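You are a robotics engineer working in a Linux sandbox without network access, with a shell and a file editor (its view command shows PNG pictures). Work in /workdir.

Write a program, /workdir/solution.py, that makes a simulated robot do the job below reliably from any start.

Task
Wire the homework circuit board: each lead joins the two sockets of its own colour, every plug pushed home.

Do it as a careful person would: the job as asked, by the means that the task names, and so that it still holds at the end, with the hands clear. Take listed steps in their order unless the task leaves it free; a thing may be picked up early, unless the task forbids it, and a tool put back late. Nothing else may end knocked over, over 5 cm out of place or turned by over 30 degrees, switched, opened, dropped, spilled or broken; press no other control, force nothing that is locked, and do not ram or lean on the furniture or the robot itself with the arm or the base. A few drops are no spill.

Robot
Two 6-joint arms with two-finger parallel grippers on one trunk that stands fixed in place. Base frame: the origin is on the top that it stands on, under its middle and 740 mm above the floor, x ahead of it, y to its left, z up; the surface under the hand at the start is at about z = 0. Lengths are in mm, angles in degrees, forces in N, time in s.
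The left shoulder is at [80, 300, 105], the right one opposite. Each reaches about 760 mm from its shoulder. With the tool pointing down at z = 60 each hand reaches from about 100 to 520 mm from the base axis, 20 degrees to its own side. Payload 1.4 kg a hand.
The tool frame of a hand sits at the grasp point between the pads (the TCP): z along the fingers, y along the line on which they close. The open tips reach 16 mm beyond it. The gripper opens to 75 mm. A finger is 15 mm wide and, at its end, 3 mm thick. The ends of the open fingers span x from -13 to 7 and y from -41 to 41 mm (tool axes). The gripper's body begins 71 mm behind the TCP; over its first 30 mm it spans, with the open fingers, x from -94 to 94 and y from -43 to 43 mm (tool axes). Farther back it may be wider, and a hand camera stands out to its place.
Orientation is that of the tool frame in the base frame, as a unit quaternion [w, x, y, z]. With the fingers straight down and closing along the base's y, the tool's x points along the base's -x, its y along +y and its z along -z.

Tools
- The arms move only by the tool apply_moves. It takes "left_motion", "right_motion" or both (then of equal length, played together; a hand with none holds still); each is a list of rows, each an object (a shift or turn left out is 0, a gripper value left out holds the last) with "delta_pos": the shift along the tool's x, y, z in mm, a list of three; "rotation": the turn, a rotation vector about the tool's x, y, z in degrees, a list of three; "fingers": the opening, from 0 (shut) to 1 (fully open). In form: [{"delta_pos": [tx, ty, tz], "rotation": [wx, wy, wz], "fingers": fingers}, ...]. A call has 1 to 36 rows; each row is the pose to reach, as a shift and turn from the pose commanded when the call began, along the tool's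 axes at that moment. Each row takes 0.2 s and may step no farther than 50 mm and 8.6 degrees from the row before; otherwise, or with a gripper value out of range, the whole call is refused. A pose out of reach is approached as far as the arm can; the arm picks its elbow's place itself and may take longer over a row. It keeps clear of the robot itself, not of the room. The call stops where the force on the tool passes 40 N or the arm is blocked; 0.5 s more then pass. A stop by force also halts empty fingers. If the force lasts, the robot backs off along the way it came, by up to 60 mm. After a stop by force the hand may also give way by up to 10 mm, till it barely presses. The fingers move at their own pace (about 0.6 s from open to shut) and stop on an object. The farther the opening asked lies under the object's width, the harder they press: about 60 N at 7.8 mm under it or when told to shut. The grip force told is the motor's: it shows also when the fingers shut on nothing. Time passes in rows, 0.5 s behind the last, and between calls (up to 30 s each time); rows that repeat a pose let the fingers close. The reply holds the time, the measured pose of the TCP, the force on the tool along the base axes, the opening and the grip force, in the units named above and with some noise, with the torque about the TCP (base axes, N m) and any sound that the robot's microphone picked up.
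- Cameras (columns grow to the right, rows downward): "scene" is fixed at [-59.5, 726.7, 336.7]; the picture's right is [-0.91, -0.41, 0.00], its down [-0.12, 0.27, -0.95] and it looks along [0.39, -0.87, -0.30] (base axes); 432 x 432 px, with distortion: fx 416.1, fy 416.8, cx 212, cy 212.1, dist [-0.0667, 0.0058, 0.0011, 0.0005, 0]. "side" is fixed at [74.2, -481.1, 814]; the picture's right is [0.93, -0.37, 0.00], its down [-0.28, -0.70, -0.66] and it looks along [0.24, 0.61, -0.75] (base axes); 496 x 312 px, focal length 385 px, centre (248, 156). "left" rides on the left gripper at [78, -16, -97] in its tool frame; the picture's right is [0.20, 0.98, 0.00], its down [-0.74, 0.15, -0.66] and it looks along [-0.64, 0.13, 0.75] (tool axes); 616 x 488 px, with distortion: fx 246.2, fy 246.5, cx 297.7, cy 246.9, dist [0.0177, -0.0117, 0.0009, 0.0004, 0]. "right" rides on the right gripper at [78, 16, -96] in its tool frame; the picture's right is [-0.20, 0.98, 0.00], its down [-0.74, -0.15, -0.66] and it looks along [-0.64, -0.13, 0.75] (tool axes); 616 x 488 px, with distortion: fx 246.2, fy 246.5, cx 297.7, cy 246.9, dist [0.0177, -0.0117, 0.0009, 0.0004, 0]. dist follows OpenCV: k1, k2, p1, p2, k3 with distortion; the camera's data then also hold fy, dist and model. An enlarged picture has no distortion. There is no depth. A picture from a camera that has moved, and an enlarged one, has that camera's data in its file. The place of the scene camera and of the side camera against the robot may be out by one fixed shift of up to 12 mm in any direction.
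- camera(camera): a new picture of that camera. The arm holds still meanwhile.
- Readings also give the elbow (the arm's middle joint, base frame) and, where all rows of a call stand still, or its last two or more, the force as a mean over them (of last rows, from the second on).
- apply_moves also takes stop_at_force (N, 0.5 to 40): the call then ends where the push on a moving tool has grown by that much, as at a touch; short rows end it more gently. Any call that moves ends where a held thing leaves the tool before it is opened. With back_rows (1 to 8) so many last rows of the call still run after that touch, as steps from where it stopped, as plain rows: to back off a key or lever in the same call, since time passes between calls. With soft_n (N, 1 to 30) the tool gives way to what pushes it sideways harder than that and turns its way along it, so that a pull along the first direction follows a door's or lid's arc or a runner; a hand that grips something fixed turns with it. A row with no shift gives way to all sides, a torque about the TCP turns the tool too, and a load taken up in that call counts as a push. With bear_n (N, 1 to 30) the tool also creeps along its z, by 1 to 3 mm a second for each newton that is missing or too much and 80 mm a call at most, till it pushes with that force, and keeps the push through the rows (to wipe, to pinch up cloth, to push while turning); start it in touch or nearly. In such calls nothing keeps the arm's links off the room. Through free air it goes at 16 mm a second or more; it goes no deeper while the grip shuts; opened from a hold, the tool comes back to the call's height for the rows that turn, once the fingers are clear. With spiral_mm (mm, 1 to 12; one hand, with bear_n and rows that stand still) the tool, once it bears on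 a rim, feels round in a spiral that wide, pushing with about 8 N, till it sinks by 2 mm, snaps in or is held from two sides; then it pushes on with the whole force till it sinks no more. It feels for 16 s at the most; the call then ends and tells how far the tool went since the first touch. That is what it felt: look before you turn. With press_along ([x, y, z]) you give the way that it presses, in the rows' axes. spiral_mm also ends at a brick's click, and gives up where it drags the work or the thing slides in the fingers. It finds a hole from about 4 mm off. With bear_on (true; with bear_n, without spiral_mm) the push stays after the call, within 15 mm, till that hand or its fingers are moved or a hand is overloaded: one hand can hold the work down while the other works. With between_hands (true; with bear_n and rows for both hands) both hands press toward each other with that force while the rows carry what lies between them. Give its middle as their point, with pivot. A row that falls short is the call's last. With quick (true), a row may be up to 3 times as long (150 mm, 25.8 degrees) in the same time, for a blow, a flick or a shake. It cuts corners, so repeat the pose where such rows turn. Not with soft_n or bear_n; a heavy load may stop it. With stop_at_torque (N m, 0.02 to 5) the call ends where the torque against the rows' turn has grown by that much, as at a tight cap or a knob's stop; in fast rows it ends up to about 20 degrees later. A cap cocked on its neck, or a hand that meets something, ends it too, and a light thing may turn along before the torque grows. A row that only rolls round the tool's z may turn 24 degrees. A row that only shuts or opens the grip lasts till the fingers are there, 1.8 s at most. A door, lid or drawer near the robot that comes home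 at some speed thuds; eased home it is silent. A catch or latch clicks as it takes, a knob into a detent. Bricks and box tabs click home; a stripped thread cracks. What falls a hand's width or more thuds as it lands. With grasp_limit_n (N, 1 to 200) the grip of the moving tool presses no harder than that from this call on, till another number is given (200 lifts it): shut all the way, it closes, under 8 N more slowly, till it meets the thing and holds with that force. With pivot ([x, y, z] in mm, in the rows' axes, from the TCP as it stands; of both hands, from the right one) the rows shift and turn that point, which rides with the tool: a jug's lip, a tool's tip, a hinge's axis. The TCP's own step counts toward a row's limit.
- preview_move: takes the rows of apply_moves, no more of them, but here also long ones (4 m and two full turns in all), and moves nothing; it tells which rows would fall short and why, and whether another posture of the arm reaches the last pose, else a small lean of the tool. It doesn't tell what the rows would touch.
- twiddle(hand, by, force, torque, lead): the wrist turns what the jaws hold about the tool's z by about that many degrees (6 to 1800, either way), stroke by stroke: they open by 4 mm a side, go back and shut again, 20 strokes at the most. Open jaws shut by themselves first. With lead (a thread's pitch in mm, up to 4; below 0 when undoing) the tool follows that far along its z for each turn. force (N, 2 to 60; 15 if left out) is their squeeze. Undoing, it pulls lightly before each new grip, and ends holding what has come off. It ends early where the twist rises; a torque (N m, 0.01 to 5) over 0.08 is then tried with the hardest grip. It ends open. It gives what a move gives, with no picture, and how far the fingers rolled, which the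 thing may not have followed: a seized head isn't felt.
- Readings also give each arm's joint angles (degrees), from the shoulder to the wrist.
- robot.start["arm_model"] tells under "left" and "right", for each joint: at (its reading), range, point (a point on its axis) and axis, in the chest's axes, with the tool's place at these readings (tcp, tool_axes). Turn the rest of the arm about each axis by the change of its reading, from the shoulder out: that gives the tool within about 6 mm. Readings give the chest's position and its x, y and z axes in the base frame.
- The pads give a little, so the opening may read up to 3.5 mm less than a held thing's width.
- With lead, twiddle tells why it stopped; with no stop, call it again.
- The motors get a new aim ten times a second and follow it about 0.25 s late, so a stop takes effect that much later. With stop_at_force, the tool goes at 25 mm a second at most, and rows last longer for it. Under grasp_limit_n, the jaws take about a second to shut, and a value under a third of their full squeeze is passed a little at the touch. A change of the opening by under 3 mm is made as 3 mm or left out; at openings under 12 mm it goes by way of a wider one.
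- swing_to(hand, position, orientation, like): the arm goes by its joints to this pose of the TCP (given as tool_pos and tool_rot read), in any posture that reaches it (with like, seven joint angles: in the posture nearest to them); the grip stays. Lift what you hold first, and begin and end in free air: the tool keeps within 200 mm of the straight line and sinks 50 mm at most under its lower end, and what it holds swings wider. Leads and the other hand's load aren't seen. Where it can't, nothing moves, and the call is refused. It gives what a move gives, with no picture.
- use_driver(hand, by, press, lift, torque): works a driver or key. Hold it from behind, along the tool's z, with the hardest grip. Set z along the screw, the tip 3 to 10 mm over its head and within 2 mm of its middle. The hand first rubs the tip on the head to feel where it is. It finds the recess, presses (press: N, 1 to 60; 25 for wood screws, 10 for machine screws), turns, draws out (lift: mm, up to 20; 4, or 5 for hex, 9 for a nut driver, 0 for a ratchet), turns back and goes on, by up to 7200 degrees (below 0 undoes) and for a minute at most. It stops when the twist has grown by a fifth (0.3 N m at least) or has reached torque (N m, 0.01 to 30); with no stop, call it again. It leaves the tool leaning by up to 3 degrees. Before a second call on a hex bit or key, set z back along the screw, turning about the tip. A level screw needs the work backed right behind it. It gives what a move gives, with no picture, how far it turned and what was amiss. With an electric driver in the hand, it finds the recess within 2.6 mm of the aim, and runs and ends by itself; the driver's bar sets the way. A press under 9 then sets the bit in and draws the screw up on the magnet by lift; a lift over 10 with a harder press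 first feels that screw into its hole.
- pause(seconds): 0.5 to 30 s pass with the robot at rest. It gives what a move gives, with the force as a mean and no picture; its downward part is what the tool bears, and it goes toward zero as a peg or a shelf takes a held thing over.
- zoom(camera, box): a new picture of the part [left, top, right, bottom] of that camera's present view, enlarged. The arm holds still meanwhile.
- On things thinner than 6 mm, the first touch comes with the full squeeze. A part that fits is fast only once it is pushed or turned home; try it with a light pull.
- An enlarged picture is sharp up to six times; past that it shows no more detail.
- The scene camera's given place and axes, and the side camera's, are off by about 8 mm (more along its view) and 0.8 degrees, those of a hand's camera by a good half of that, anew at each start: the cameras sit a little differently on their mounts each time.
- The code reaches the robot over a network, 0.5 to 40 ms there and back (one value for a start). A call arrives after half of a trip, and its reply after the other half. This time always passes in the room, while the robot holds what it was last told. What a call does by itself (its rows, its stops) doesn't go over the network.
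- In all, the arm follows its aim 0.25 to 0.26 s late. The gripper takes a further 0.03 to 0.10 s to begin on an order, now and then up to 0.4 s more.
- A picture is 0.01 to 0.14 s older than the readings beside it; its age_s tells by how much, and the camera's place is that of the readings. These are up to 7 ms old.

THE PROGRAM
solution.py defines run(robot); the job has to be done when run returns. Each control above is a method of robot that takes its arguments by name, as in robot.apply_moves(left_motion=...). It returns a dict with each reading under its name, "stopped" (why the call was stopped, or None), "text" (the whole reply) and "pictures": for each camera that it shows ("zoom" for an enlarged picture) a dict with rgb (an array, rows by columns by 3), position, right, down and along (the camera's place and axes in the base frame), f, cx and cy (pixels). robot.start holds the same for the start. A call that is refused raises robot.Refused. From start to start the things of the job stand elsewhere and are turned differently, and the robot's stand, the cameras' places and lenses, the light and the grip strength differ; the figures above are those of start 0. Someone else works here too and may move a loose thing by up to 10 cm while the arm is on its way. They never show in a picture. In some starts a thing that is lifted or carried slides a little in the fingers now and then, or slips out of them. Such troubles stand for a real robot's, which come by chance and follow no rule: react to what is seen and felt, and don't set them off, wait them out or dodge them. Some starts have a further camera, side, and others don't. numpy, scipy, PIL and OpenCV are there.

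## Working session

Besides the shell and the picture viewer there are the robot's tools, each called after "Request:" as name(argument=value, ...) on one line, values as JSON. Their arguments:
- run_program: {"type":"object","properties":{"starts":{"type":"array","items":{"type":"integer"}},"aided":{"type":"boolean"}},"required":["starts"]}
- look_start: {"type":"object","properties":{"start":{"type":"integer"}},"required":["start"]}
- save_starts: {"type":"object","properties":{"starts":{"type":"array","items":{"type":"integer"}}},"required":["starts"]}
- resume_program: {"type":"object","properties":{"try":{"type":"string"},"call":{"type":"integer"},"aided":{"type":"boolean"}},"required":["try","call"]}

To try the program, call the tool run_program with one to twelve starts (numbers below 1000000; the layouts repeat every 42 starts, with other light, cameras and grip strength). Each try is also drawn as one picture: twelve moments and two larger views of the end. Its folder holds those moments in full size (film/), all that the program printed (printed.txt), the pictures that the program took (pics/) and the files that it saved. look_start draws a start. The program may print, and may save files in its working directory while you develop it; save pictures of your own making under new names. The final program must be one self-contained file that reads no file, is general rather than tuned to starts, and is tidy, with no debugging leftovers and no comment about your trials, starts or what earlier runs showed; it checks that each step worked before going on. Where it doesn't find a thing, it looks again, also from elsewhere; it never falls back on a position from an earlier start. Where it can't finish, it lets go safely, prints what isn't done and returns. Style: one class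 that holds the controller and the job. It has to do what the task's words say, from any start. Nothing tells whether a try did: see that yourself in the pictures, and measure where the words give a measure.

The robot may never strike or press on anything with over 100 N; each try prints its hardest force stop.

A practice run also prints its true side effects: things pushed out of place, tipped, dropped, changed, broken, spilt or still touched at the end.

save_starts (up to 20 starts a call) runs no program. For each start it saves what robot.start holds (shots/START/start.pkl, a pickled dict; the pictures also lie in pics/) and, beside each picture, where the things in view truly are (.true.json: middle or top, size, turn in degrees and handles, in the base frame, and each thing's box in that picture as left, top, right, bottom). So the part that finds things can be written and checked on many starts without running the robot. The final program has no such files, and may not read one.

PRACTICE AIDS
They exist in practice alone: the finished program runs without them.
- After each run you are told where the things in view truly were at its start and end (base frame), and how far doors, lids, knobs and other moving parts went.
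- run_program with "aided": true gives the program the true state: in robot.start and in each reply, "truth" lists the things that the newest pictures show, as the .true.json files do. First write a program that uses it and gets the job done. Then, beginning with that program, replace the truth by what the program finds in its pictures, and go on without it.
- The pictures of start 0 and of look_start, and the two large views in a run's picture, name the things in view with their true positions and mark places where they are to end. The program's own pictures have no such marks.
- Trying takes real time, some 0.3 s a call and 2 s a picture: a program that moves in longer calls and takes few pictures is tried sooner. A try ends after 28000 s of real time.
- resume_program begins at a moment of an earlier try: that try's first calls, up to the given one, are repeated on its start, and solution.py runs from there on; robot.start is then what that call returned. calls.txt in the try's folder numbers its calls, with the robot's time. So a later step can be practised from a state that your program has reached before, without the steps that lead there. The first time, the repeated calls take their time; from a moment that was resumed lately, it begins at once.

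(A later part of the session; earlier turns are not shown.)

```bash
cd /workdir; cat src/30_camera.py src/60_find.py
```

```text
    # ------------------------------------------------------------------ cameras

    @staticmethod
    def told_pose(picture):
        axes = np.array([picture["right"], picture["down"], picture["along"]]).T
        return np.array(picture["position"]), Rotation.from_matrix(axes).as_matrix()

    def read_mount(self, hand):
        """The place and axes of a hand's camera in its tool frame, as the robot tells them."""
        pos, rot = self.read_pose(hand)
        place, axes = self.told_pose(self.robot.start["pictures"][hand])
        return (place - pos) @ rot, rot.T @ axes

    def snap(self, hand, box=None):
        """A picture of a hand's camera, or of a part of its view, with the posture it was taken in."""
        if box is None:
            data = self.command("camera", camera=hand)["pictures"][hand]
        else:
            data = self.command("zoom", camera=hand, box=[int(round(edge)) for edge in box])["pictures"]["zoom"]
        place, axes = self.told_pose(data)
        rot = axes @ self.mounts[hand][1].T
        pos = place - rot @ self.mounts[hand][0]
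        view = self.make_view(hand, data, self.inverse(hand, pos, rot, self.joints(hand))[0])
        view.log = np.log(view.rgb.astype(np.float32) + 8)
        return view

    def make_view(self, hand, data, joints):
        lens = np.array([[data["f"], 0, data["cx"]], [0, data.get("fy", data["f"]), data["cy"]], [0, 0, 1.0]])
        dist = np.array(data.get("dist", np.zeros(5)), float)
        return self.place_view(SimpleNamespace(hand=hand, rgb=np.asarray(data["rgb"]), opening=self.width(hand),
                                               lens=lens, dist=dist, joints=joints))

    def close_look(self, hand, point, reach, board=True):
        """An enlarged and painted view of what lies within reach of a point."""
        wide = self.make_view(hand, self.robot.start["pictures"][hand], self.joints(hand))
        size, distance = np.array(wide.rgb.shape[1::-1]), np.linalg.norm(point - wide.origin)
        half = np.clip(reach * wide.lens[0, 0] / distance, 41, 200) * size / size[1]
        middle = np.clip(self.project(wide, point), half, size - half)
        return self.paint(self.snap(hand, np.r_[middle - half, middle + half]), distance, board)

    def camera_in_tool(self, hand, state=None):
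        error, (place, axes) = self.errors(hand, state), self.mounts[hand]
        return place + axes @ error.camera_shift, self.turn(error.camera_turn) @ axes

    def camera_pose(self, hand, joints, state=None):
        pos, rot = self.true_pose(hand, joints, state)
        place, axes = self.camera_in_tool(hand, state)
        return pos + rot @ place, rot @ axes

    def place_view(self, view):
        """Gives a view its true pose by the present calibration."""
        view.origin, view.axes = self.camera_pose(view.hand, view.joints)
        view.tool = self.true_pose(view.hand, view.joints)
        return view

    @staticmethod
    def pixels(view, points):
        """Pixels of points given in the camera's frame."""
        depth = np.maximum(points[..., 2], 1e-3)
        x, y = points[..., 0] / depth, points[..., 1] / depth
        k1, k2, p1, p2, k3 = view.dist
        r2 = np.minimum(x * x + y * y, 3.0)
        gain = 1 + r2 * (k1 + r2 * (k2 + r2 * k3))
        u = x * gain + 2 * p1 * x * y + p2 * (r2 + 2 * x * x)
        v = y * gain + 2 * p2 * x * y + p1 * (r2 + 2 * y * y)
        return np.stack([view.lens[0, 0] * u + view.lens[0, 2], view.lens[1, 1] * v + view.lens[1, 2]], -1)

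    def project(self, view, points):
        return self.pixels(view, (points - view.origin) @ view.axes)

    @staticmethod
    def inside(view, pixels, margin=1):
        height, width = view.rgb.shape[:2]
        return ((pixels > margin) & (pixels < (width - 1 - margin, height - 1 - margin))).all(-1)

    @staticmethod
    def sample(image, pixels):
        grid = np.clip(pixels.reshape(-1, pixels.shape[-2], 2), -9, 9000).astype(np.float32)
        values = cv2.remap(image, grid[..., 0], grid[..., 1], cv2.INTER_LINEAR, borderMode=cv2.BORDER_REPLICATE)
        return values.reshape(pixels.shape[:-1] + image.shape[2:])

    @staticmethod
    def tint(log):
        """Redness, blueness and lightness from the logarithms of the colour channels."""
        return np.stack([log[..., 0] - log[..., 1], log[..., 2] - log[..., 1], 0.7 * log.mean(-1)], -1)

    def paint_tint(self, name):
        return self.tint(np.log(np.array(self.PAINT[name], np.float32) + 8))

    # ------------------------------------------------------------------ finding plugs

    def overlook(self, point, height=150.0, whim=0.0, way=(0.0, 0.0, 0.0)):
        """Gives a view that looks steeply down on a point, best toward a way. Whim varies the camera's stand."""
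        heading, tilt, lower, ahead = self.combinations(range(-150, 151, 15), (3, 12), (0, 25, 50), (55, 85, 120))
        rot = self.attitude(heading, tilt)
        pos = point * (1, 1, 0) - ahead[:, None] * self.towards(heading) - rot @ (78, 0, -97) * (1, 1, 0)
        pos[:, 2] = height - lower
        costs = (np.abs(heading - self.state[-1]) / 60 + tilt / 15 + lower / 40 + np.abs(ahead - 85) / 60
                 + whim * self.dice.random(len(tilt)) - ahead * (self.towards(heading) @ way) / 20)
        costs = np.where(self.clearance(pos, rot, self.FULL_OPENING) > 18, costs, np.inf)
        costs = [np.where(self.solve(hand, pos, rot)[1] > 4, costs + 0.8 * self.parked(hand), np.inf)
                 for hand in self.HANDS]
        side, best = np.unravel_index(np.argmin(costs), np.shape(costs))
        if not np.isfinite(costs[side][best]):
            return None
        hand = self.HANDS[side]
        self.park(self.other(hand))
        route = self.route_to(hand, self.solve(hand, pos[best], rot[best])[0], 100.0, self.FULL_OPENING)
        if route is None:
            return None
        self.glide(hand, route, 35.0, self.FULL_OPENING)
        view = self.snap(hand)
        self.loosen_panel(2.0, 0.7)
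        self.see_panel(view)
        return view

    def note_table(self, view):
        """Renews the map of the table and the hints at plugs wherever a view shows the table well."""
        self.paint(view, view.origin[2])

        def shown(points):
            return self.level(view, "black", points)[1] & (self.unit(view.origin - points)[..., 2] > 0.55)

        levels = [self.level(view, colour, self.table_grid + 2 * self.UP)[0] for colour in view.maps]
        self.mess = np.where(shown(self.table_grid), np.max(levels, axis=0), self.mess)
        found = self.spot_plugs(view)
        self.hints = found + [hint for hint in self.hints if not shown(hint.centre[None])[0] and not any(
            plug.colour == hint.colour and np.linalg.norm(plug.centre - hint.centre) < 20 for plug in found)]
        return found

    def inspect(self, view, hint):
        """The plug that a close look shows near a hint, or None."""
        plugs = [plug for plug in self.spot_plugs(view, [hint.colour])
                 if plug.score > 0.65 and np.linalg.norm(plug.centre - hint.centre) < 28]
        return min(plugs, key=lambda plug: np.linalg.norm(plug.centre - hint.centre), default=None)

    def measure_slope(self, plug):
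        """Looks at a plug from its other side too, and gives it its slope if its cord holds it up on its pin."""
        side, sight = np.cross(self.UP, plug.axis), self.unit(plug.view.origin - plug.centre)
        view = self.overlook(plug.centre, way=side * np.sign(side @ sight))
        again = view and self.inspect(self.close_look(view.hand, plug.centre, 55.0), plug)
        if not again:
            return
        axis = np.cross(*(self.unit(np.cross(seen.axis, seen.view.origin - seen.centre)) for seen in (plug, again)))
        spread, axis = np.linalg.norm(axis), self.unit(axis) * np.sign(axis @ plug.axis)
        if spread > 0.3 and axis[2] < -0.35:
            plug.axis = axis
            plug.centre = plug.centre + self.prop(plug) * sight / sight[2]

    def cord_pieces(self, view, colour):
        """The straight pieces of a cord with no other lead beside them, put on the table and described like plugs."""
        self.note_table(view)
        level, shown = self.level(view, colour, self.table_grid + 2 * self.UP)
        cells, pieces = self.table_grid[shown & (level > 0.6)], []
        for cell in cells[::max(len(cells) // 400, 4)]:
            near = cells[np.linalg.norm(cells - cell, axis=1) < 14]
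            spread, ways = np.linalg.eigh(np.cov(near.T, bias=True))
            across = near.mean(0) + np.outer(np.arange(-15, 16), np.cross(self.UP, ways[:, 2]))
            if spread[1] < 5 and spread[2] > 45 and not self.covered(view, colour, across).any():
                pieces.append(SimpleNamespace(colour=colour, centre=near.mean(0), axis=ways[:, 2], view=view))
        return pieces

    def overhung(self, point):
        """Whether the cord of a plug in a socket may hang over a point of the table."""
        origin, axes = self.panel()
        ahead, along, _ = (point - origin) @ axes
        return ahead > -130 and any(abs(along - self.SOCKETS[index, 1]) < 20 for index in self.seated)

    def find_cord(self, colour, point):
        """Free pieces of a cord on the table, as two views agree on their places; the nearest to a point first."""
        views = [self.overlook(point + self.panel()[1] @ (-60, aside, 0), whim=1.0) for aside in (-40, 40)]
        first, second = (self.cord_pieces(view, colour) if view else [] for view in views)
        pieces = [piece for piece in second if not self.overhung(piece.centre)
                  and any(np.linalg.norm(piece.centre - seen.centre) < 6 for seen in first)]
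        return sorted(pieces, key=lambda piece: np.linalg.norm(piece.centre - point))

    def urgent(self, plug):
        """Whether a loose plug should go first, as it lies where one in a socket could come to hang over it."""
        origin, axes = self.panel()
        return self.setbacks[plug.colour] < 2 and bool((np.abs((plug.centre - origin) @ axes)[:2] < (70, 190)).all())

    def survey_foot(self):
        """Looks for plugs all along the foot of the panel."""
        for along in (-120, 0, 120):
            origin, axes = self.panel()
            view = self.overlook(origin + axes @ (-45, along, 0))
            if view:
                self.note_table(view)

    def search_points(self):
        """Places to look down on, one after another, so that the whole table is seen."""
        origin, axes = self.panel()
        before = [origin + axes @ (-120, along, 0) for along in (90, -110)]
        beside = [origin + axes @ (30, along, 0) for along in (260, -260)]
        spread = [(200, 180, 0), (230, -90, 0), (300, 350, 0), (330, -240, 0), (110, 110, 0), (110, -110, 0)]
        return before + [np.array(point, float) for point in spread] + beside

    def find_plugs(self, colour):
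        """Looks round till it has seen loose plugs of a colour from close by, or the whole table and the sockets."""
        points, visited = self.search_points(), []
        while True:
            hinted = [hint for hint in self.hints if hint.colour == colour
                      and sum(np.linalg.norm(hint.centre - seen) < 45 for seen in visited) < 2]
            hint = max(hinted, key=lambda hint: hint.score + 3 * self.urgent(hint), default=None)
            if not (hint or points):
                for index in self.free_sockets(colour):
                    self.check_sockets([index])
                return []
            visited.append(hint.centre if hint else points.pop(0) * (1, 1, 0))
            view = self.overlook(visited[-1], whim=min(len(visited) - 1 + self.setbacks[colour], 3) / 2)
            if view is None:
                continue
            near = [seen for seen in self.note_table(view)
                    if seen.colour == colour and self.unit(view.origin - seen.centre)[2] > 0.7]
            if hint and all(np.linalg.norm(seen.centre - hint.centre) > 28 for seen in near):
                near.append(hint)
            plugs = [self.inspect(self.close_look(view.hand, seen.centre, 55.0), seen)
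                     for seen in sorted(near, key=lambda seen: -seen.score)[:4]]
            self.hints = [old for old in self.hints if not any(old is seen for seen in near)]
            plugs = sorted(filter(None, plugs), key=lambda plug: -plug.score)[:len(self.free_sockets(colour))]
            self.hints += plugs
            if plugs:
                return plugs
```

```bash
cd /workdir; ls runs/071_start227; uniq -c runs/071_start227/printed.txt | head -30; wc -l runs/071_start227/calls.txt; head -5 runs/071_start227/calls.txt; ls runs/071_start227/pics | grep png | tr '\n' ' ' | cut -c1-3000; ls runs/071_start227/film
```

```text
calls.txt
film
film.png
pics
printed.txt
solution.py
      1 the blue plug cannot be pushed in as it is held
      1 the right hand was stopped in row 4 (right hand): the held thing left the tool; the commanded pose is now the measured one
      1 the fingers did not close on the blue plug
      6 something holds the left hand back
     61 the board is not to be seen
      1 Not done: the yellow plug is not home in socket 1 from the left.
      1 Not done: the red plug is not home in socket 3 from the left.
      1 Not done: the red plug is not home in socket 5 from the left.
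      1 Not done: the yellow plug is not home in socket 6 from the left.
      1 Not done: the blue plug is not home in socket 7 from the left.
1712 runs/071_start227/calls.txt
1 1.2 s apply_moves
2 2.3 s apply_moves
3 3.2 s apply_moves
4 4.3 s apply_moves
5 6.4 s apply_moves
000_left.png 000_right.png 000_scene.png 000_side.png 008_right.png 011_right.png 013_right.png 016_right.png 018_right.png 020_right.png 023_right.png 027_left.png 029_left.png 032_left.png 034_left.png 037_left.png 039_left.png 041_left.png 045_right.png 049_left.png 052_left.png 054_left.png 055_zoom.png 056_zoom.png 059_zoom.png 061_zoom.png 087_left.png 088_zoom.png 1002_left.png 1007_left.png 100_zoom.png 1010_left.png 1018_left.png 1021_left.png 1027_left.png 102_zoom.png 1030_left.png 1040_left.png 1043_left.png 1048_left.png 1051_left.png 1060_left.png 1063_left.png 1068_left.png 1071_left.png 1080_left.png 1084_left.png 1089_left.png 1092_left.png 1102_left.png 1105_left.png 1110_left.png 1113_left.png 1122_left.png 1125_left.png 1130_left.png 1133_left.png 1144_left.png 1147_left.png 1152_left.png 1155_left.png 1164_left.png 1167_left.png 1172_left.png 1175_left.png 1185_left.png 1188_left.png 1193_left.png 1196_left.png 1207_left.png 1210_left.png 1215_left.png 1218_left.png 1228_left.png 122_zoom.png 1231_left.png 1236_left.png 1239_left.png 1248_left.png 1251_left.png 1256_left.png 1259_left.png 1268_left.png 1271_left.png 1276_left.png 1279_left.png 127_zoom.png 1288_left.png 128_right.png 1291_left.png 1296_left.png 1299_left.png 1307_left.png 130_right.png 1310_left.png 1315_left.png 1318_left.png 1328_left.png 1332_left.png 1337_left.png 1340_left.png 1350_left.png 1353_left.png 1358_left.png 1361_left.png 1370_left.png 1373_left.png 1378_left.png 1381_left.png 1391_left.png 1394_left.png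 1399_left.png 1403_left.png 140_zoom.png 1412_left.png 1415_left.png 141_right.png 1420_left.png 1423_left.png 1431_left.png 1434_left.png 1439_left.png 1442_left.png 144_zoom.png 1451_left.png 1454_left.png 1459_left.png 145_right.png 1462_left.png 1472_left.png 1476_left.png 147_right.png 1481_left.png 1484_left.png 1494_left.png 1497_left.png 1502_left.png 1505_left.png 1514_left.png 1517_left.png 1522_left.png 1525_left.png 1535_left.png 1538_left.png 1543_left.png 1546_left.png 1557_left.png 1560_left.png 1565_left.png 1568_left.png 1577_left.png 1580_left.png 1585_left.png 1588_left.png 1597_left.png 1600_left.png 1605_left.png 1608_left.png 1616_left.png 1619_left.png 1624_left.png 1627_left.png 1636_left.png 1639_left.png 1644_left.png 1647_left.png 1656_left.png 1659_left.png 1664_left.png 1667_left.png 1677_left.png 1680_left.png 1685_left.png 1688_left.png 1697_left.png 1700_left.png 1705_left.png 1708_left.png 1717_left.png 1721_left.png 1726_left.png 1729_left.png 1739_left.png 1742_left.png 1747_left.png 1750_left.png 175_left.png 1760_left.png 1763_left.png 1768_left.png 176_zoom.png 1771_left.png 178_left.png 179_zoom.png 184_zoom.png 186_zoom.png 196_zoom.png 205_zoom.png 206_right.png 208_right.png 218_zoom.png 219_right.png 221_zoom.png 222_right.png 224_right.png 245_right.png 246_zoom.png 255_left.png 256_zoom.png 257_zoom.png 262_zoom.png 264_zoom.png 274_zoom.png 300_left.png 301_zoom.png 304_left.png 305_zoom.png 309_lef
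00_0s.png
01_55s.png
02_112s.png
03_222s.png
04_346s.png
05_534s.png
06_732s.png
07_905s.png
08_1113s.png
09_1523s.png
10_1875s.png
11_2267s.png
```

```bash
cd /workdir; awk '$2>490 && $2<720' runs/071_start227/calls.txt | sed 's/apply_moves/m/' | tr '\n' ';' | cut -c1-4000; echo; ls runs/071_start227/pics | grep png | sort -n | awk -F_ '$1>380 && $1<560' | tr '\n' ' '; cat tools/tracer.py; cat tools/stub.py; cat tools/res.sh; cat tools/mont.py; cat tools/chk.py
```

```text
338 490.7 s m;339 494.2 s m;340 494.2 s camera;341 494.3 s zoom;342 496.6 s m;343 496.6 s camera;344 497.3 s zoom;345 502.0 s m;346 507.4 s m;347 508.7 s m;348 508.7 s zoom;349 510.5 s m;350 510.5 s zoom;351 511.8 s m;352 512.5 s m;353 513.3 s m;354 514.6 s m;355 515.5 s m;356 516.4 s m;357 517.3 s m;358 519.6 s m;359 523.3 s m;360 524.6 s m;361 525.5 s m;362 527.0 s m;363 527.8 s m;364 528.5 s m;365 529.6 s m;366 530.7 s m;367 531.9 s m;368 532.6 s m;369 533.4 s m;370 534.3 s m;371 535.0 s m;372 536.0 s m;373 536.7 s m;374 537.6 s m;375 538.5 s m;376 539.4 s m;377 540.5 s m;378 541.4 s m;379 542.7 s m;380 545.4 s m;381 545.4 s camera;382 546.0 s zoom;383 546.4 s zoom;384 550.8 s m;385 550.8 s camera;386 550.9 s zoom;387 554.4 s preview_move;388 559.8 s m;389 562.7 s m;390 562.7 s zoom;391 564.0 s m;392 564.0 s zoom;393 565.9 s m;394 566.6 s m;395 567.4 s m;396 568.3 s m;397 569.0 s m;398 569.7 s m;399 570.4 s m;400 571.3 s m;401 572.1 s m;402 572.8 s m;403 573.5 s m;404 575.2 s m;405 576.5 s m;406 577.8 s m;407 578.9 s m;408 580.0 s m;409 580.8 s m;410 581.5 s m;411 583.0 s m;412 583.9 s m;413 585.0 s m;414 585.7 s m;415 586.4 s m;416 587.9 s m;417 588.7 s m;418 590.0 s m;419 591.5 s m;420 592.7 s m;421 593.8 s m;422 595.0 s m;423 595.7 s m;424 596.9 s m;425 598.0 s m;426 598.7 s m;427 599.9 s m;428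 601.0 s m;429 602.2 s m;430 606.3 s m;431 608.8 s m;432 608.8 s camera;433 612.2 s zoom;434 613.8 s m;435 614.7 s m;436 615.4 s m;437 616.3 s m;438 617.3 s m;439 618.2 s m;440 619.0 s m;441 620.1 s m;442 620.1 s camera;443 623.4 s zoom;444 625.4 s m;445 626.3 s m;446 627.2 s m;447 628.1 s m;448 629.0 s m;449 630.1 s m;450 630.1 s camera;451 634.6 s m;452 635.5 s m;453 636.4 s m;454 637.7 s m;455 637.7 s camera;456 642.6 s m;457 643.5 s m;458 644.4 s m;459 645.3 s m;460 646.2 s m;461 647.3 s m;462 650.6 s m;463 651.5 s m;464 652.3 s m;465 653.6 s m;466 654.5 s m;467 656.0 s m;468 657.2 s m;469 658.1 s m;470 659.2 s m;471 660.9 s m;472 660.9 s camera;473 663.9 s m;474 665.2 s m;475 665.2 s camera;476 668.0 s m;477 669.1 s m;478 670.0 s m;479 671.5 s m;480 671.5 s camera;481 674.7 s m;482 676.2 s m;483 676.2 s camera;484 679.2 s m;485 680.2 s m;486 681.1 s m;487 682.2 s m;488 683.6 s m;489 684.9 s m;490 686.6 s m;491 686.6 s camera;492 689.6 s m;493 690.9 s m;494 690.9 s camera;495 693.6 s m;496 694.7 s m;497 695.6 s m;498 697.2 s m;499 697.2 s camera;500 700.3 s m;501 701.9 s m;502 701.9 s camera;503 704.9 s m;504 705.8 s m;505 706.7 s m;506 707.8 s m;507 709.1 s m;508 709.8 s m;509 710.9 s m;510 712.7 s m;511 712.7 s camera;512 715.6 s m;513 716.9 s m;514 716.9 s camera;515 719.7 s m;

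382_left.png 383_zoom.png 385_left.png 386_zoom.png 391_zoom.png 393_zoom.png 425_left.png 426_zoom.png 427_zoom.png 429_left.png 430_zoom.png 435_zoom.png 437_zoom.png 478_left.png 479_zoom.png 488_left.png 489_zoom.png 497_left.png 502_left.png 520_left.png 523_left.png 528_left.png 531_left.png 539_left.png 542_left.png 548_left.png 551_left.png """verbose subclass for practice runs (not part of the final program)"""
import sys,time,traceback,pickle; sys.path.insert(0,'/workdir/tools')
from dev import *
class Trace(Dev):
    limit=None; troubles=0; patience=99
    def __init__(s,robot):
        s.logf=open('trace.txt','w'); s.t0=time.time(); s.saved=[]; s.points={}; super().__init__(robot)
    def log(s,*a):
        print(f'[{s.ncall} {s.reading["time_s"]:.0f}s]',*a,file=s.logf); s.logf.flush()
    def st(s,h):
        r=s.reading; p,R=s.pose(h); return f'pos {p} w {r[h+"_width"]} F {r[h+"_ft_force"]} T {r[h+"_ft_torque"]}'
    def tp(s,colour,near):
        c=[(np.linalg.norm(b-near),b,s.bearing(d),t) for a,b,d,t in s.true_plugs() if a==colour]
        if not c: return ''
        c=min(c,key=lambda x:x[0]); return f'true {c[1]} {c[2]:.0f} tilt {c[3]}'
    def command(s,name,**k):
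        r=super().command(name,**k)
        if name!='apply_moves': return r
        extra={a:b for a,b in r.items() if not a.startswith(('left_','right_','chest','text','pictures','truth','time','stopped','left joints','right joints','stops so','hardest'))}
        if r['stopped'] or extra: s.log('    reply',r['stopped'],extra)
        return r
    def snap(s,hand,box=None):
        v=super().snap(hand,box); v.n=s.ncall
        s.saved.append(dict(n=s.ncall,hand=hand,joints=v.joints,opening=v.opening,state=s.state.copy(),seated=set(s.seated),other=s.joints(s.other(hand)),
                            held=s.held and (s.held.colour,s.held.centre.copy(),s.held.axis.copy()),truth=s.true_plugs(),board=s.true_panel()))
        return v
    def note_table(s,view):
        f=super().note_table(view); s.log('survey',view.hand,view.tool[0].round(),' '.join(f'{p.colour}({p.centre[0]:.0f},{p.centre[1]:.0f},{s.bearing(p.axis):.0f}|{p.score:.2f})' for p in f)); return f
    def inspect(s,view,hint):
        p=super().inspect(view,hint)
        s.log('  inspect',hint.colour,hint.centre[:2].round(),'->',p and f'{p.centre} {s.bearing(p.axis):.0f} score {p.score:.2f} sup {p.support:.2f}',s.tp(hint.colour,hint.centre)); return p
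    def plan(s,plugs):
        g=super().plan(plugs)
        if not g: return g
        s.log('PLAN',g.plug.colour,g.plug.centre[:2].round(),g.hand,'flip',g.flip,'skew',g.skew,'roll',g.roll,'tilt',g.tilt,'ahead %.1f'%g.ahead,'open',g.opening,'cost %.1f'%g.cost,'land',g.landing and (g.landing[0].round(),round(s.bearing(g.landing[1][:,1])-90+g.flip))); return g
    def find_cord(s,colour,point):
        f=super().find_cord(colour,point); s.log('CORD',colour,point.round(),len(f),' '.join(f'({p.centre[0]:.0f},{p.centre[1]:.0f},{s.bearing(p.axis):.0f})' for p in f[:48:4])); return f
    def measure_slope(s,p):
        super().measure_slope(p); s.log('SLOPE',p.centre,'%.0f pitch %.0f'%(s.bearing(p.axis),-np.degrees(np.arcsin(p.axis[2]))),s.tp(p.colour,p.centre))
    def pull_out(s,push,hole,*a):
        ok=super().pull_out(push,hole,*a); s.log('   PULLED',ok); return ok
    def beside(s,g,*a):
        l=super().beside(g,*a); s.log('  beside',g.hand,g.pose[0].round(),'tilt',g.tilt,'cost %.1f'%g.cost,'->',l and l[0].round()); return l
    def edge_score(s,*a):
        e=super().edge_score(*a); s._e=e.max(); return e
    def retrace(s,view,plug,reach):
        f=super().retrace(view,plug,reach)
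        s.log('  low look' if reach<10 else '  HOVER retrace',f.centre,'%.0f'%s.bearing(f.axis),'edge %.2f'%s._e)
        return f
    def touch_down(s,hand,pos,rot):
        super().touch_down(hand,pos,rot); s.log('  touch',hand,'off',s.pose(hand)[0]-pos,'F',s.reading[hand+'_ft_force'])
    def pick(s,g):
        super().pick(g); s.log('  picked w',s.width(g.hand),s.reading[g.hand+'_finger_force'],'held',s.held.centre)
    def pinch(s,hand):
        s._j=[]; ok=super().pinch(hand); s.log('  shut',*s._j,ok); return ok
    def set_jaws(s,hand,opening,limit=200.0):
        w=super().set_jaws(hand,opening,limit)
        if limit<100: s._j.append(f"{w}/{s.reading[hand+'_finger_force']:.0f}")
        return w
    def lag(s,hand):
        l=super().lag(hand)
        if sys._getframe(1).f_code.co_name=='glide': s._lags.append(np.linalg.norm(l))
        return l
    def glide(s,hand,*a):
        s._lags=[]
        try: super().glide(hand,*a)
        finally:
            if len(s._lags)>1 or max(s._lags,default=0)>9: s.log('  glide',hand,'lags',np.round(s._lags),'to',s.pose(hand)[0].round())
    def permitted(s,hand,pos,rot):
        n=s.ncall; ok=super().permitted(hand,pos,rot)
        if s.ncall>n: s.log('  preview',hand,pos.round(),'%.0f'%s.foot_gap(pos,rot),ok)
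        return ok
    def see_held(s,g):
        c,a=g.centre.copy(),g.axis.copy(); f=super().see_held(g); up=np.cross([0,1,0],a)*-1
        s.log('  held change along %.1f up %.1f side %.1f pitch %.1f tip %.1f looks %d'%((g.centre-c)@a,(g.centre-c)@up,g.centre[1]-c[1],np.degrees(g.axis@up),f,len(g.edges))); s.saved[-1]['fit']=(g.centre.copy(),g.axis.copy()); return f
    def bring_to_socket(s):
        p=super().bring_to_socket(); s.log('  push',p.index,'roll',p.roll,'holder',s.BARE_SPOTS[p.spot],'hd %.0f'%(s.bearing(p.rot[:,1])-90),'tilt %.0f'%np.degrees(np.arccos(-p.rot[2,2])),'force %.0f'%p.force,'cost %.1f'%p.cost); return p
    def hold_board(s,p):
        ok=super().hold_board(p); o,A=s.panel(); P,R=s.pose(p.holder)
        s.log('  holding',(P+R@s.FINGER_OUTLINE[2]-o)@A,'F',s.reading[p.holder+'_ft_force'],'turn',s.turn_vector(R@p.rot.T),'' if ok else 'FAILED HOLD'); return ok
    def locate_socket(s,hand,index):
        before=s.socket(index); k=super().locate_socket(hand,index); s.log('  socket moved',k[0]-before,'vs filtered',k[0]-s.socket(index),'lean',np.degrees(k[1]@s.panel()[1])[1:]); return k
    def offset(s,grip,socket):
        o=super().offset(grip,socket)
        if getattr(s,'_n',0)!=s.ncall:
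            s._n=s.ncall; P,R=s.pose(grip.hand); A=s.panel()[1]; F=np.array(s.reading[grip.hand+'_ft_force'])@A
            s.log('    tip',sys._getframe(1).f_code.co_name[:5],o,'axis',np.degrees((R@grip.axis)@A)[1:],'F',F.round(),'lag %.0f'%np.linalg.norm(s.lag(grip.hand)))
        return o
    def pin_aims(s,push,places,force,*a):
        s.force=force; return super().pin_aims(push,places,force,*a)
    def push_home(s,push,hole):
        ok=super().push_home(push,hole); s.offset(s.held,hole); s.log('   pushed',ok,'snap',s.clicked,'at %.0f N'%s.force,'grip',s.reading[push.hand+'_finger_force']); return ok
    def standoff(s,view,fit,index):
        g=super().standoff(view,fit,index); tp=s.true_panel(); t=''
        if tp is not None:
            A=s.turn([0,0,tp[1]]); so=tp[0]+A@s.SOCKETS[index]
            c=[(b+4*d-so)@A for a,b,d,_ in s.true_plugs() if a==s.SOCKET_COLOURS[index]]
            if c: t=f'true gap {-min(c,key=np.linalg.norm)[0]-10:.1f} board {tp[0][:2]} {tp[1]}'
        s.log('CHECK',index,'gap',g if g is None else round(g,1),'fit',fit and fit.support,'rim',fit and fit.rims[index],t); return g
    def step(s):
        if s.limit is not None and len(s.seated)>=s.limit or s.troubles>=s.patience: raise KeyboardInterrupt
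        s.checkpoint()
        try: return super().step()
        except s.Trouble as t: s.log('TROUBLE',t); s.troubles+=1; raise
    def checkpoint(s):
        keep=('state','cov','aims','board_known','seated','mess','held','holder','setbacks','strikes','leeway','gaps','calibrated','failed_holds','repeats','mounts','chains')
        from types import SimpleNamespace
        import copy; d=copy.deepcopy({k:getattr(s,k) for k in keep}); d['hints']=[SimpleNamespace(colour=h.colour,centre=h.centre,score=h.score) for h in s.hints]
        d['start']={k:v for k,v in s.robot.start.items()} if s.ncall==0 else None; d['mess']=np.float16(s.mess)
        s.points[s.ncall]=d; s.log('STEP seated',sorted(s.seated))
    def go(s):
        try: s.run()
        except KeyboardInterrupt: pass
        except Exception: traceback.print_exc(file=sys.stdout); traceback.print_exc(file=s.logf)
        print('seated',sorted(s.seated),'calls',s.ncall,'real %.0f s'%(time.time()-s.t0)); s.logf.close(); pickle.dump(s.saved,open('views.pkl','wb')); pickle.dump(s.points,open('points.pkl','wb'))

def resumed(robot,run,n,cls=None):
    """a Trace at the state that a traced run had at its STEP after call n"""
    pts=pickle.load(open(f'/workdir/runs/{run}/points.pkl','rb'))
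    class R:
        start=pts[0]['start']; Refused=robot.Refused
        def __getattr__(w,name): return getattr(robot,name)
    s=(cls or Trace)(R()); s.reading=robot.start; s.points[0]=pts[0]
    s.__dict__.update({k:v for k,v in pts[n].items() if k!='start'}); s.mess=np.float32(s.mess); s.ncall=n
    return s

def fresh(robot,start,seated):
    """a new Trace in the middle of an untraced run: it calibrates anew"""
    st=pickle.load(open(f'/workdir/shots/{start}/start.pkl','rb'))
    class R:
        start=st; Refused=robot.Refused
        def __getattr__(w,name): return getattr(robot,name)
    s=Trace(R()); s.checkpoint(); s.reading=robot.start; s.aims={h:s.joints(h) for h in s.HANDS}; s.seated=set(seated)
    return s
import sys; sys.path.insert(0,'/workdir/tools')
from tracer import *
def run(robot):
    w=Trace(robot); w.patience=12; w.go()
#!/bin/bash
# res.sh RUN CALL LIMIT [PATIENCE]
cat > /workdir/solution.py <<F
import sys; sys.path.insert(0,'/workdir/tools')
from tracer import *
def run(robot):
    w=resumed(robot,'$1',$2); w.limit=$3; w.patience=${4:-12}; $5
    w.go()
F
import sys,cv2,numpy as np
def mont(files,cols,out,scale=1.0,labels=None):
    ims=[cv2.imread(f) if isinstance(f,str) else f for f in files]
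    ims=[cv2.resize(i,None,fx=scale,fy=scale,interpolation=cv2.INTER_AREA if scale<1 else cv2.INTER_CUBIC) for i in ims]
    h=max(i.shape[0] for i in ims); w=max(i.shape[1] for i in ims)
    rows=(len(ims)+cols-1)//cols
    M=np.zeros((rows*h,cols*w,3),np.uint8)
    for k,i in enumerate(ims):
        r,c=divmod(k,cols); M[r*h:r*h+i.shape[0],c*w:c*w+i.shape[1]]=i
        lab=labels[k] if labels else (files[k] if isinstance(files[k],str) else str(k))
        cv2.putText(M,lab[-34:],(c*w+3,r*h+14),cv2.FONT_HERSHEY_SIMPLEX,0.45,(0,255,255),1)
    cv2.imwrite(out,M)
if __name__=='__main__':
    mont(sys.argv[4:],int(sys.argv[2]),sys.argv[1],float(sys.argv[3]))
"""checks end places (copied from a run's reply): board x y yaw; then plugs Y Y B B R R K K"""
import sys,numpy as np
names='YYBBRRKK'
for line in sys.stdin:
    if not line.strip(): continue
    v=list(map(float,line.split())); st,b0,b,yaw,P=int(v[0]),np.array(v[1:3]),np.array(v[3:5]),v[5]+90,np.reshape(v[6:],(8,2))
    best=None
    for d in np.linspace(-.5,.5,11):
        a=np.radians(yaw+d); A=np.array([[np.cos(a),-np.sin(a)],[np.sin(a),np.cos(a)]]); L=(P-b)@A
        if best is None or L[:,0].std()<best[:,0].std(): best=L
    o=np.argsort(-best[:,1])
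    print(st,''.join(names[i] for i in o)=='YBRKRYBK','gap',np.round(-best[o,0]-60,1),'side max %.1f'%np.abs(best[o,1]-(3.5-np.arange(8))*41).max(),'board moved %.0f'%np.linalg.norm(b-b0))
```

```bash
cd /workdir; P=runs/071_start227/pics; python tools/mont.py viz/a.png 3 1 $P/425_left.png $P/429_left.png $P/435_zoom.png $P/437_zoom.png $P/478_left.png $P/488_left.png $P/497_left.png $P/502_left.png $P/520_left.png
```

```text
(no output)
```

View /workdir/viz/a.png

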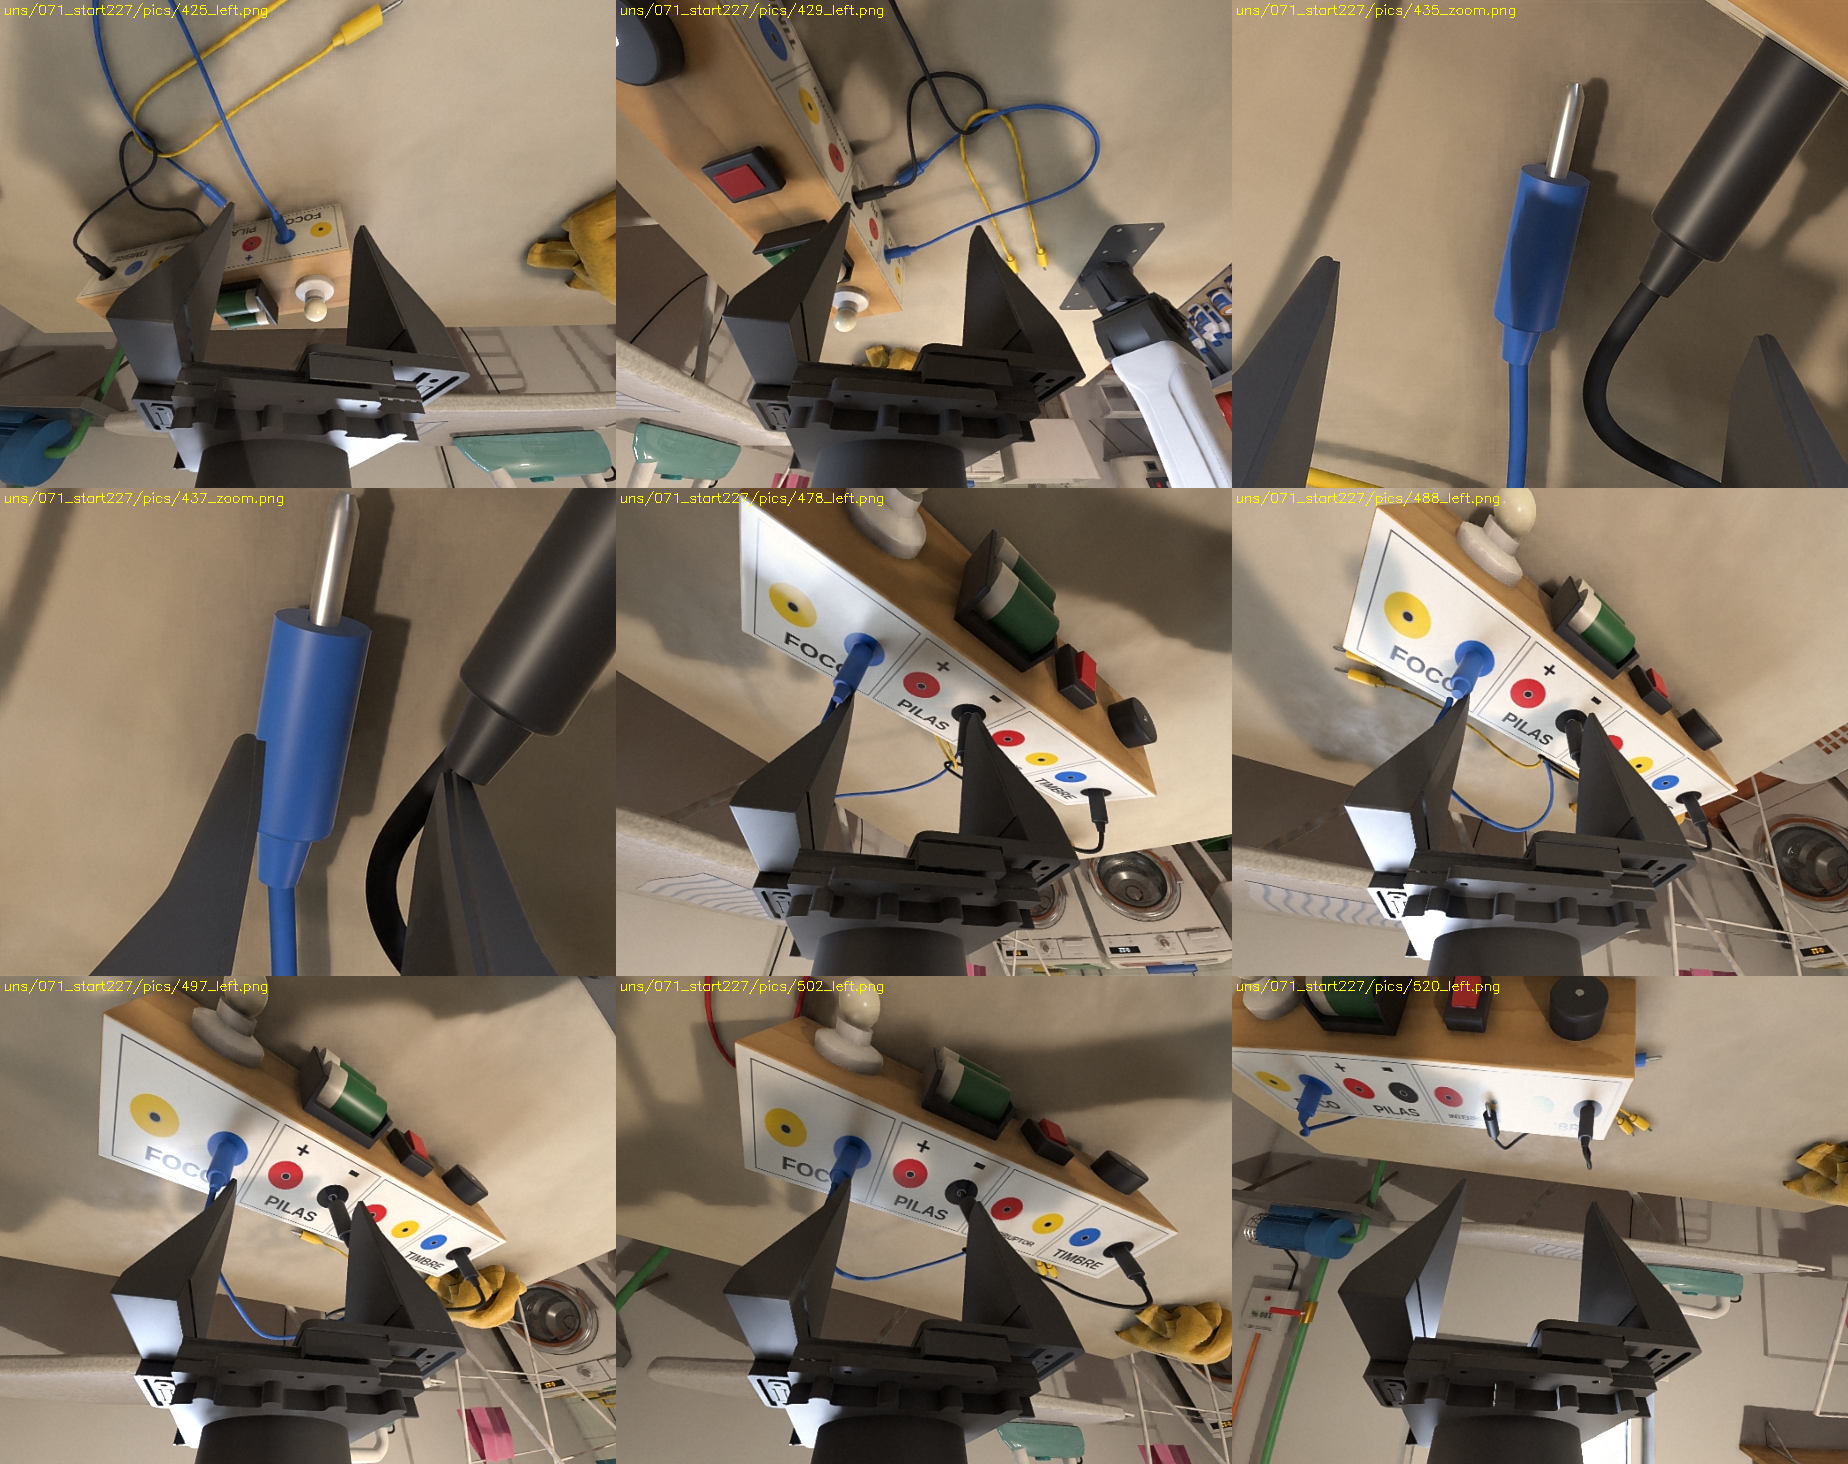

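```bash
cd /workdir; cat src/70_plan.py
```

```text
    # ------------------------------------------------------------------ planning

    def free_sockets(self, colour):
        return [i for i, name in enumerate(self.SOCKET_COLOURS) if name == colour and i not in self.seated]

    def lead_in_fingers(self, tilt):
        """How far the middle of a gripped barrel should lie ahead of the TCP."""
        return 2.5 + 0.25 * np.clip(tilt, -15.0, self.PUSH_TILT)

    @staticmethod
    def grasp(hand, colour, centre, axis, source=None):
        """A plug in a hand's tool frame, how it was taken, the edges seen of it since and the socket it is in."""
        return SimpleNamespace(hand=hand, colour=colour, centre=centre, axis=axis, taken_axis=axis, edges=[],
                               index=None, source=source)

    def usual_grip(self, hand, colour):
        """A plug as it is taken for pushing."""
        rot = self.attitude(0, self.PUSH_TILT)
        centre = (self.lead_in_fingers(self.PUSH_TILT), 0, self.RADIUS - self.fingertip_depth(rot)) @ rot
        return self.grasp(hand, colour, centre, rot[0])

    def socket_pose(self, grip, socket, gap, roll, dip=0.0):
        """The tool's pose with the pin of a held plug a gap in front of a socket, dipping by an angle."""
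        axes = self.panel()[1]
        rot = self.attitude(self.state[-1], np.degrees(np.arctan2(grip.axis[2], -grip.axis[0])), roll)
        rot = self.turn(dip * axes[:, 1]) @ self.align(rot @ grip.axis, axes[:, 0]) @ rot
        return socket - gap * axes[:, 0] - rot @ self.tip(grip), rot

    def hold_options(self, hand):
        """All the ways in which a hand can press on a bare place of the board's top."""
        origin, axes = self.panel()
        spot, heading, tilt = self.combinations(range(len(self.BARE_SPOTS)), range(-120, 121, 15), range(4, 61, 8))
        spot, rot, corner = spot.astype(int), self.attitude(heading, tilt), self.FINGER_OUTLINE[2]
        pos = origin + self.BARE_SPOTS[spot] @ axes.T - rot @ corner
        gap = self.clearance(pos, rot, 0.0, body=False)
        good = (gap > 6) & (self.clearance(pos + 8 * self.UP, rot, 0.0) > 4)
        spot, tilt, pos, rot, gap = spot[good], tilt[good], pos[good], rot[good], gap[good]
        joints, room = self.solve(hand, pos, rot)
        force = np.minimum(self.strength(hand, joints, -rot[:, 2], corner), self.HOLD_FORCE)
        loaded = joints + self.strain(hand, joints, -force[:, None] * rot[:, 2], corner)
        room = np.minimum.reduce([room, self.room(hand, loaded), self.solve(hand, pos + 50 * self.UP, rot)[1] + 2])
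        cost = ((self.HOLD_FORCE - force) / 5 + tilt / 90 + np.maximum(12 - room, 0) / 10 + np.maximum(12 - gap, 0) / 5
                - self.BARE_SPOTS[spot, 0] / 30 + np.maximum(40 - joints[:, 4], 0) / 20
                + 2 * self.failed_holds[hand][spot])
        good = room > 3
        return SimpleNamespace(hand=hand, spot=spot[good], rot=rot[good], joints=joints[good], loaded=loaded[good],
                               force=force[good], cost=cost[good])

    def plan_push(self, grip, index, holds):
        """The best way for one hand to push a plug into a socket while the other holds the board, or None."""
        hand, best = grip.hand, None
        under = self.socket(index) - 25 * self.panel()[1][:, 0]
        overhang = sum(max(70 - np.linalg.norm((hint.centre - under)[:2]), 0) for hint in self.hints) / 10
        for roll in (0.0, -15.0, 15.0, -30.0, 30.0):
            poses = [self.socket_pose(grip, self.socket(index) + rise * self.UP, gap, roll)
                     for gap, rise in ((self.FRONT - self.TIP, 0.0), self.APPROACH, (25.0, 0.0))]
            joints, room = self.solve(hand, *map(np.array, zip(*poses)))
            loaded = joints[0] + self.strain(hand, joints[0], 22.0 * grip.axis, self.tip(grip))
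            room = min(room.min(), self.room(hand, loaded))
            if room < 3 or self.clearance(*poses[0], 12.0) < -4 or not len(holds.cost):
                continue
            gaps = np.min([self.arm_gap(holds.hand, mine, theirs) for mine, theirs in
                           ((holds.joints, joints[0]), (holds.joints, joints[1]), (holds.loaded, loaded))], axis=0)
            costs = (holds.cost + np.abs(self.BARE_SPOTS[holds.spot, 1] - self.SOCKETS[index, 1]) / 60 + abs(roll) / 40
                     + np.maximum(45 - gaps, 0) / 10 + max(12 - room, 0) / 6 + np.where(gaps > 18, 0, np.inf))
            choice = costs.argmin()
            if costs[choice] < (best.cost if best else np.inf):
                best = SimpleNamespace(hand=hand, index=index, roll=roll, cost=costs[choice], holder=holds.hand,
                                       spot=holds.spot[choice], rot=holds.rot[choice], force=holds.force[choice],
                                       overhang=overhang)
        return best

    def plan_pushes(self, colour):
        """For each hand that can do it, its best push into a free socket of a colour."""
        pushes = {}
        for hand in self.HANDS:
            holds = self.hold_options(self.other(hand))
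            plans = [self.plan_push(self.usual_grip(hand, colour), index, holds) for index in self.free_sockets(colour)]
            if any(plans):
                pushes[hand] = min(filter(None, plans), key=lambda plan: plan.cost)
        return pushes

    def fingertip_depth(self, rot, opening=0.0):
        """How far the lowest fingertip lies under the TCP."""
        return opening / 2 * np.abs(rot[..., 2, 1]) - (rot[..., 2, :] @ self.FINGER_OUTLINE[:3].T).min(-1)

    def grip_pose(self, centre, heading, tilt, ahead, roll=0.0, opening=0.0):
        """The tool's pose round a lying barrel, with a fingertip on the table."""
        rot = self.attitude(heading, tilt, roll)
        height = self.fingertip_depth(rot, opening)
        aside = (self.RADIUS - height) * np.tan(np.radians(roll))
        pos = (centre - np.asarray(ahead)[..., None] * self.towards(heading)
               + aside[..., None] * self.towards(heading + 90))
        pos[..., 2] = height
        return pos, rot

    def grip_cost(self, hand, pos, rot, opening, least_gap):
        """How cramped the joints and the hand are at these grip poses and above them; infinite where too much so."""
        room = np.minimum(self.solve(hand, pos, rot)[1], self.solve(hand, pos + 45 * self.UP, rot)[1])
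        gap = np.minimum(self.clearance(pos, rot, opening), self.clearance(pos + 45 * self.UP, rot, opening))
        above = (self.hull_points(pos, rot, opening)[..., 2] - self.hull[:, 3])[..., self.hull[:, 2] < -40].min(-1)
        costs = (np.maximum(10 - room, 0) / 6 + np.maximum(10 - gap, 0) / 4
                 + np.maximum(45 - self.foot_gap(pos, rot), 0) / 20)
        return np.where((room > 3) & (gap > least_gap) & (above > 8), costs, np.inf)

    def crowding(self, plug, pos, rot, opening):
        """How much of the table that the fingertips land on and sweep is taken up by other things."""
        along, across = self.combinations(np.linspace(-2, 6, 5), (-1, -0.85, -0.7, -0.55, 0.55, 0.7, 0.85, 1))
        corner = (pos + rot @ self.FINGER_OUTLINE[2]) * (1, 1, 0) + 2 * self.UP
        side = rot[:, None, :, 1]
        points = (corner[:, None] + along[:, None] * np.cross(side, self.UP)
                  + np.multiply.outer(opening / 2 + 4, across)[..., None] * side)
        sight = self.unit(plug.view.origin - points)
        own = self.segment_distance(points + sight * (4 / sight[..., 2:]), plug, -22, 14) < 7.5
        levels = np.max([self.level(plug.view, colour, points)[0] for colour in plug.view.maps], axis=0)
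        return np.where(own, 0, levels).mean(-1)

    def plan_grips(self, plug, hand, odd):
        """The ways in which a hand can take a loose plug, the best first. Odd ones are askew, or lean far."""
        if odd:
            choices = (-25, -12, 2, 12, 22, 35, 44), 0, (19,), (-40, -20, 0, 20, 40), (-20, 0, 20)
        else:
            choices = (2, 12, 22, 30, 35, 40), (-3, 0, 2), (19, 25), 0, 0
        flip, tilt, offset, width, skew, roll = self.combinations((0, 180), *choices)
        heading, ahead = self.bearing(plug.axis) + flip + skew, self.lead_in_fingers(tilt) + offset
        opening = width + 0.4 * np.abs(skew)
        pos, rot = self.grip_pose(plug.centre, heading, tilt, ahead, roll, opening)
        lean = tilt - np.degrees(np.arcsin(plug.axis[2]))
        direct = (flip == 0) & (lean + 1.5 * offset >= 30) & (lean < 46) & (not odd)
        costs = (self.grip_cost(hand, pos, rot, opening, 2.0) + 8 * self.crowding(plug, pos, rot, opening)
                 + np.abs(offset) / 10 + (width < 25) * 0.3 + np.abs(skew) / 40 + np.abs(roll) / 20
                 + np.where(direct, np.abs(lean - self.PUSH_TILT) / 15, np.abs(tilt) / 40)
                 + self.dice.random(len(tilt)) * min(self.setbacks[plug.colour], 4) / 2)
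        return [SimpleNamespace(hand=hand, plug=plug, flip=flip[i], skew=skew[i], tilt=tilt[i], roll=roll[i],
                                ahead=ahead[i], opening=opening[i], pose=(pos[i], rot[i]), direct=direct[i],
                                cost=costs[i], landing=None) for i in np.argsort(costs) if np.isfinite(costs[i])]

    def clutter(self, points):
        """The cost of laying a plug at these points for the leads near them."""
        taken = cv2.dilate(np.uint8(self.mess > 0.4), np.ones((3, 3)))
        free = np.minimum(cv2.distanceTransform(1 - taken, cv2.DIST_L2, 5), 100) * self.CELL
        return np.maximum(40 - self.sample(free, (points - self.table_grid[0, 0])[:, 1::-1] / self.CELL), 0) / 7

    def beside(self, grip, way=(0.0, 0.0, 0.0)):
        """The pose for laying a thing unturned on a free place near where it was taken, best along a way, or None."""
        distance, bearing = self.combinations((30, 45, 60), range(0, 360, 20))
        shifts = distance[:, None] * self.towards(bearing)
        centre, pos, rot = grip.plug.centre + shifts, grip.pose[0] + shifts, np.array([grip.pose[1]] * len(shifts))
        costs = (self.grip_cost(grip.hand, pos, rot, 25.0, 2.0) + self.clutter(centre) + distance / 40
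                 + np.maximum(65 - self.obstacle_distance(centre), 0) / 15 + self.dice.random(len(shifts))
                 - shifts @ way / 12)
        return (pos[costs.argmin()], grip.pose[1]) if np.isfinite(costs.min()) else None

    def landings(self, plug, pushes):
        """Free places and headings for a plug, from which a hand can take it for pushing, with their costs."""
        x, y, heading = self.combinations(range(150, 520, 35), range(-270, 430, 35), range(-120, 121, 20))
        centre = np.stack([x, y, 0 * x + self.RADIUS], -1)
        origin, axes = self.panel()
        good = (self.obstacle_distance(centre) > 65) & ((centre - origin) @ axes[:, 0] < -40)
        for index in self.seated:
            if self.SOCKET_COLOURS[index] == plug.colour:
                good &= np.linalg.norm(centre - self.socket(index), axis=1) < 0.75 * self.CORD_LENGTH
        centre, heading = centre[good], heading[good]
        costs = np.full(len(heading), np.inf)
        for hand, push in pushes.items():
            poses = [self.grip_pose(centre, heading + spring, self.PUSH_TILT, 10.0) for spring in (-25, 25)]
            room = np.min([np.minimum(self.solve(hand, *pose)[1], self.foot_gap(*pose) / 3) for pose in poses], axis=0)
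            costs = np.minimum(costs, np.where(room > 0, np.maximum(14 - room, 0) / 6 + push.cost / 3, np.inf))
        good = np.isfinite(costs)
        costs += self.clutter(centre) + np.linalg.norm(centre - plug.centre, axis=1) / 120
        return centre[good], heading[good], costs[good]

    def plan_landing(self, grip, landings):
        """Completes a grip with the best place where the hand can lay the plug down. Gives whether there is one."""
        centre, heading, costs = landings
        if not len(costs):
            return False
        turn = self.wrap(heading - self.bearing(grip.plug.axis))
        heading = heading + np.clip(0.2 * turn, -20, 20)        # the cord springs part of the way back
        pos, rot = self.grip_pose(centre, heading + grip.flip, grip.tilt, grip.ahead)
        costs = (costs + np.abs(turn) / 90 + self.grip_cost(grip.hand, pos, rot, 25.0, 15.0)
                 + self.dice.random(len(costs)) * min(self.setbacks[grip.plug.colour], 4) / 2)
        for best in np.argsort(costs)[:8]:
            if np.isfinite(costs[best]) and self.permitted(grip.hand, pos[best], rot[best]):
                grip.landing, grip.cost = (pos[best], rot[best]), grip.cost + costs[best]
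                return True
        return False

    def first_permitted(self, grips):
        """The first grip, of a few with different attitudes, that the robot lets its hand come down to."""
        tried = set()
        for grip in grips:
            attitude = grip.hand, id(grip.plug), grip.flip, grip.skew, grip.tilt, grip.roll
            if attitude not in tried and len(tried) < 12:
                tried.add(attitude)
                if self.permitted(grip.hand, *grip.pose):
                    return grip
        return None

    def plan(self, plugs):
        """The best grip on one of these plugs: to push it in, or to lay it down afresh where that keeps failing."""
        colour = plugs[0].colour
        pushes, landings, possible = self.plan_pushes(colour), {}, []
        if not pushes:
            raise self.Trouble(f"no hand can reach a free {colour} socket")
        for odd in (False, True):
            lists = [self.plan_grips(plug, hand, odd) for plug in plugs for hand in self.HANDS]
            direct = [grip for grips in lists for grip in grips if grip.direct and grip.hand in pushes]
            best = self.first_permitted(sorted(direct, key=lambda grip: grip.cost + pushes[grip.hand].cost / 3))
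            if best and self.strikes[colour] % 5 < 2:
                return best
            for grips, flip in ((grips, flip) for grips in lists for flip in (0, 180)):
                grip = self.first_permitted(grip for grip in grips if grip.flip == flip and not (best and grip.direct))
                if grip and id(grip.plug) not in landings:
                    landings[id(grip.plug)] = self.landings(grip.plug, pushes)
                if grip and self.plan_landing(grip, landings[id(grip.plug)]):
                    possible.append(grip)
            if best or possible and (odd or self.setbacks[colour] < 2):
                return min(possible, key=lambda grip: grip.cost, default=best)
        return None
```

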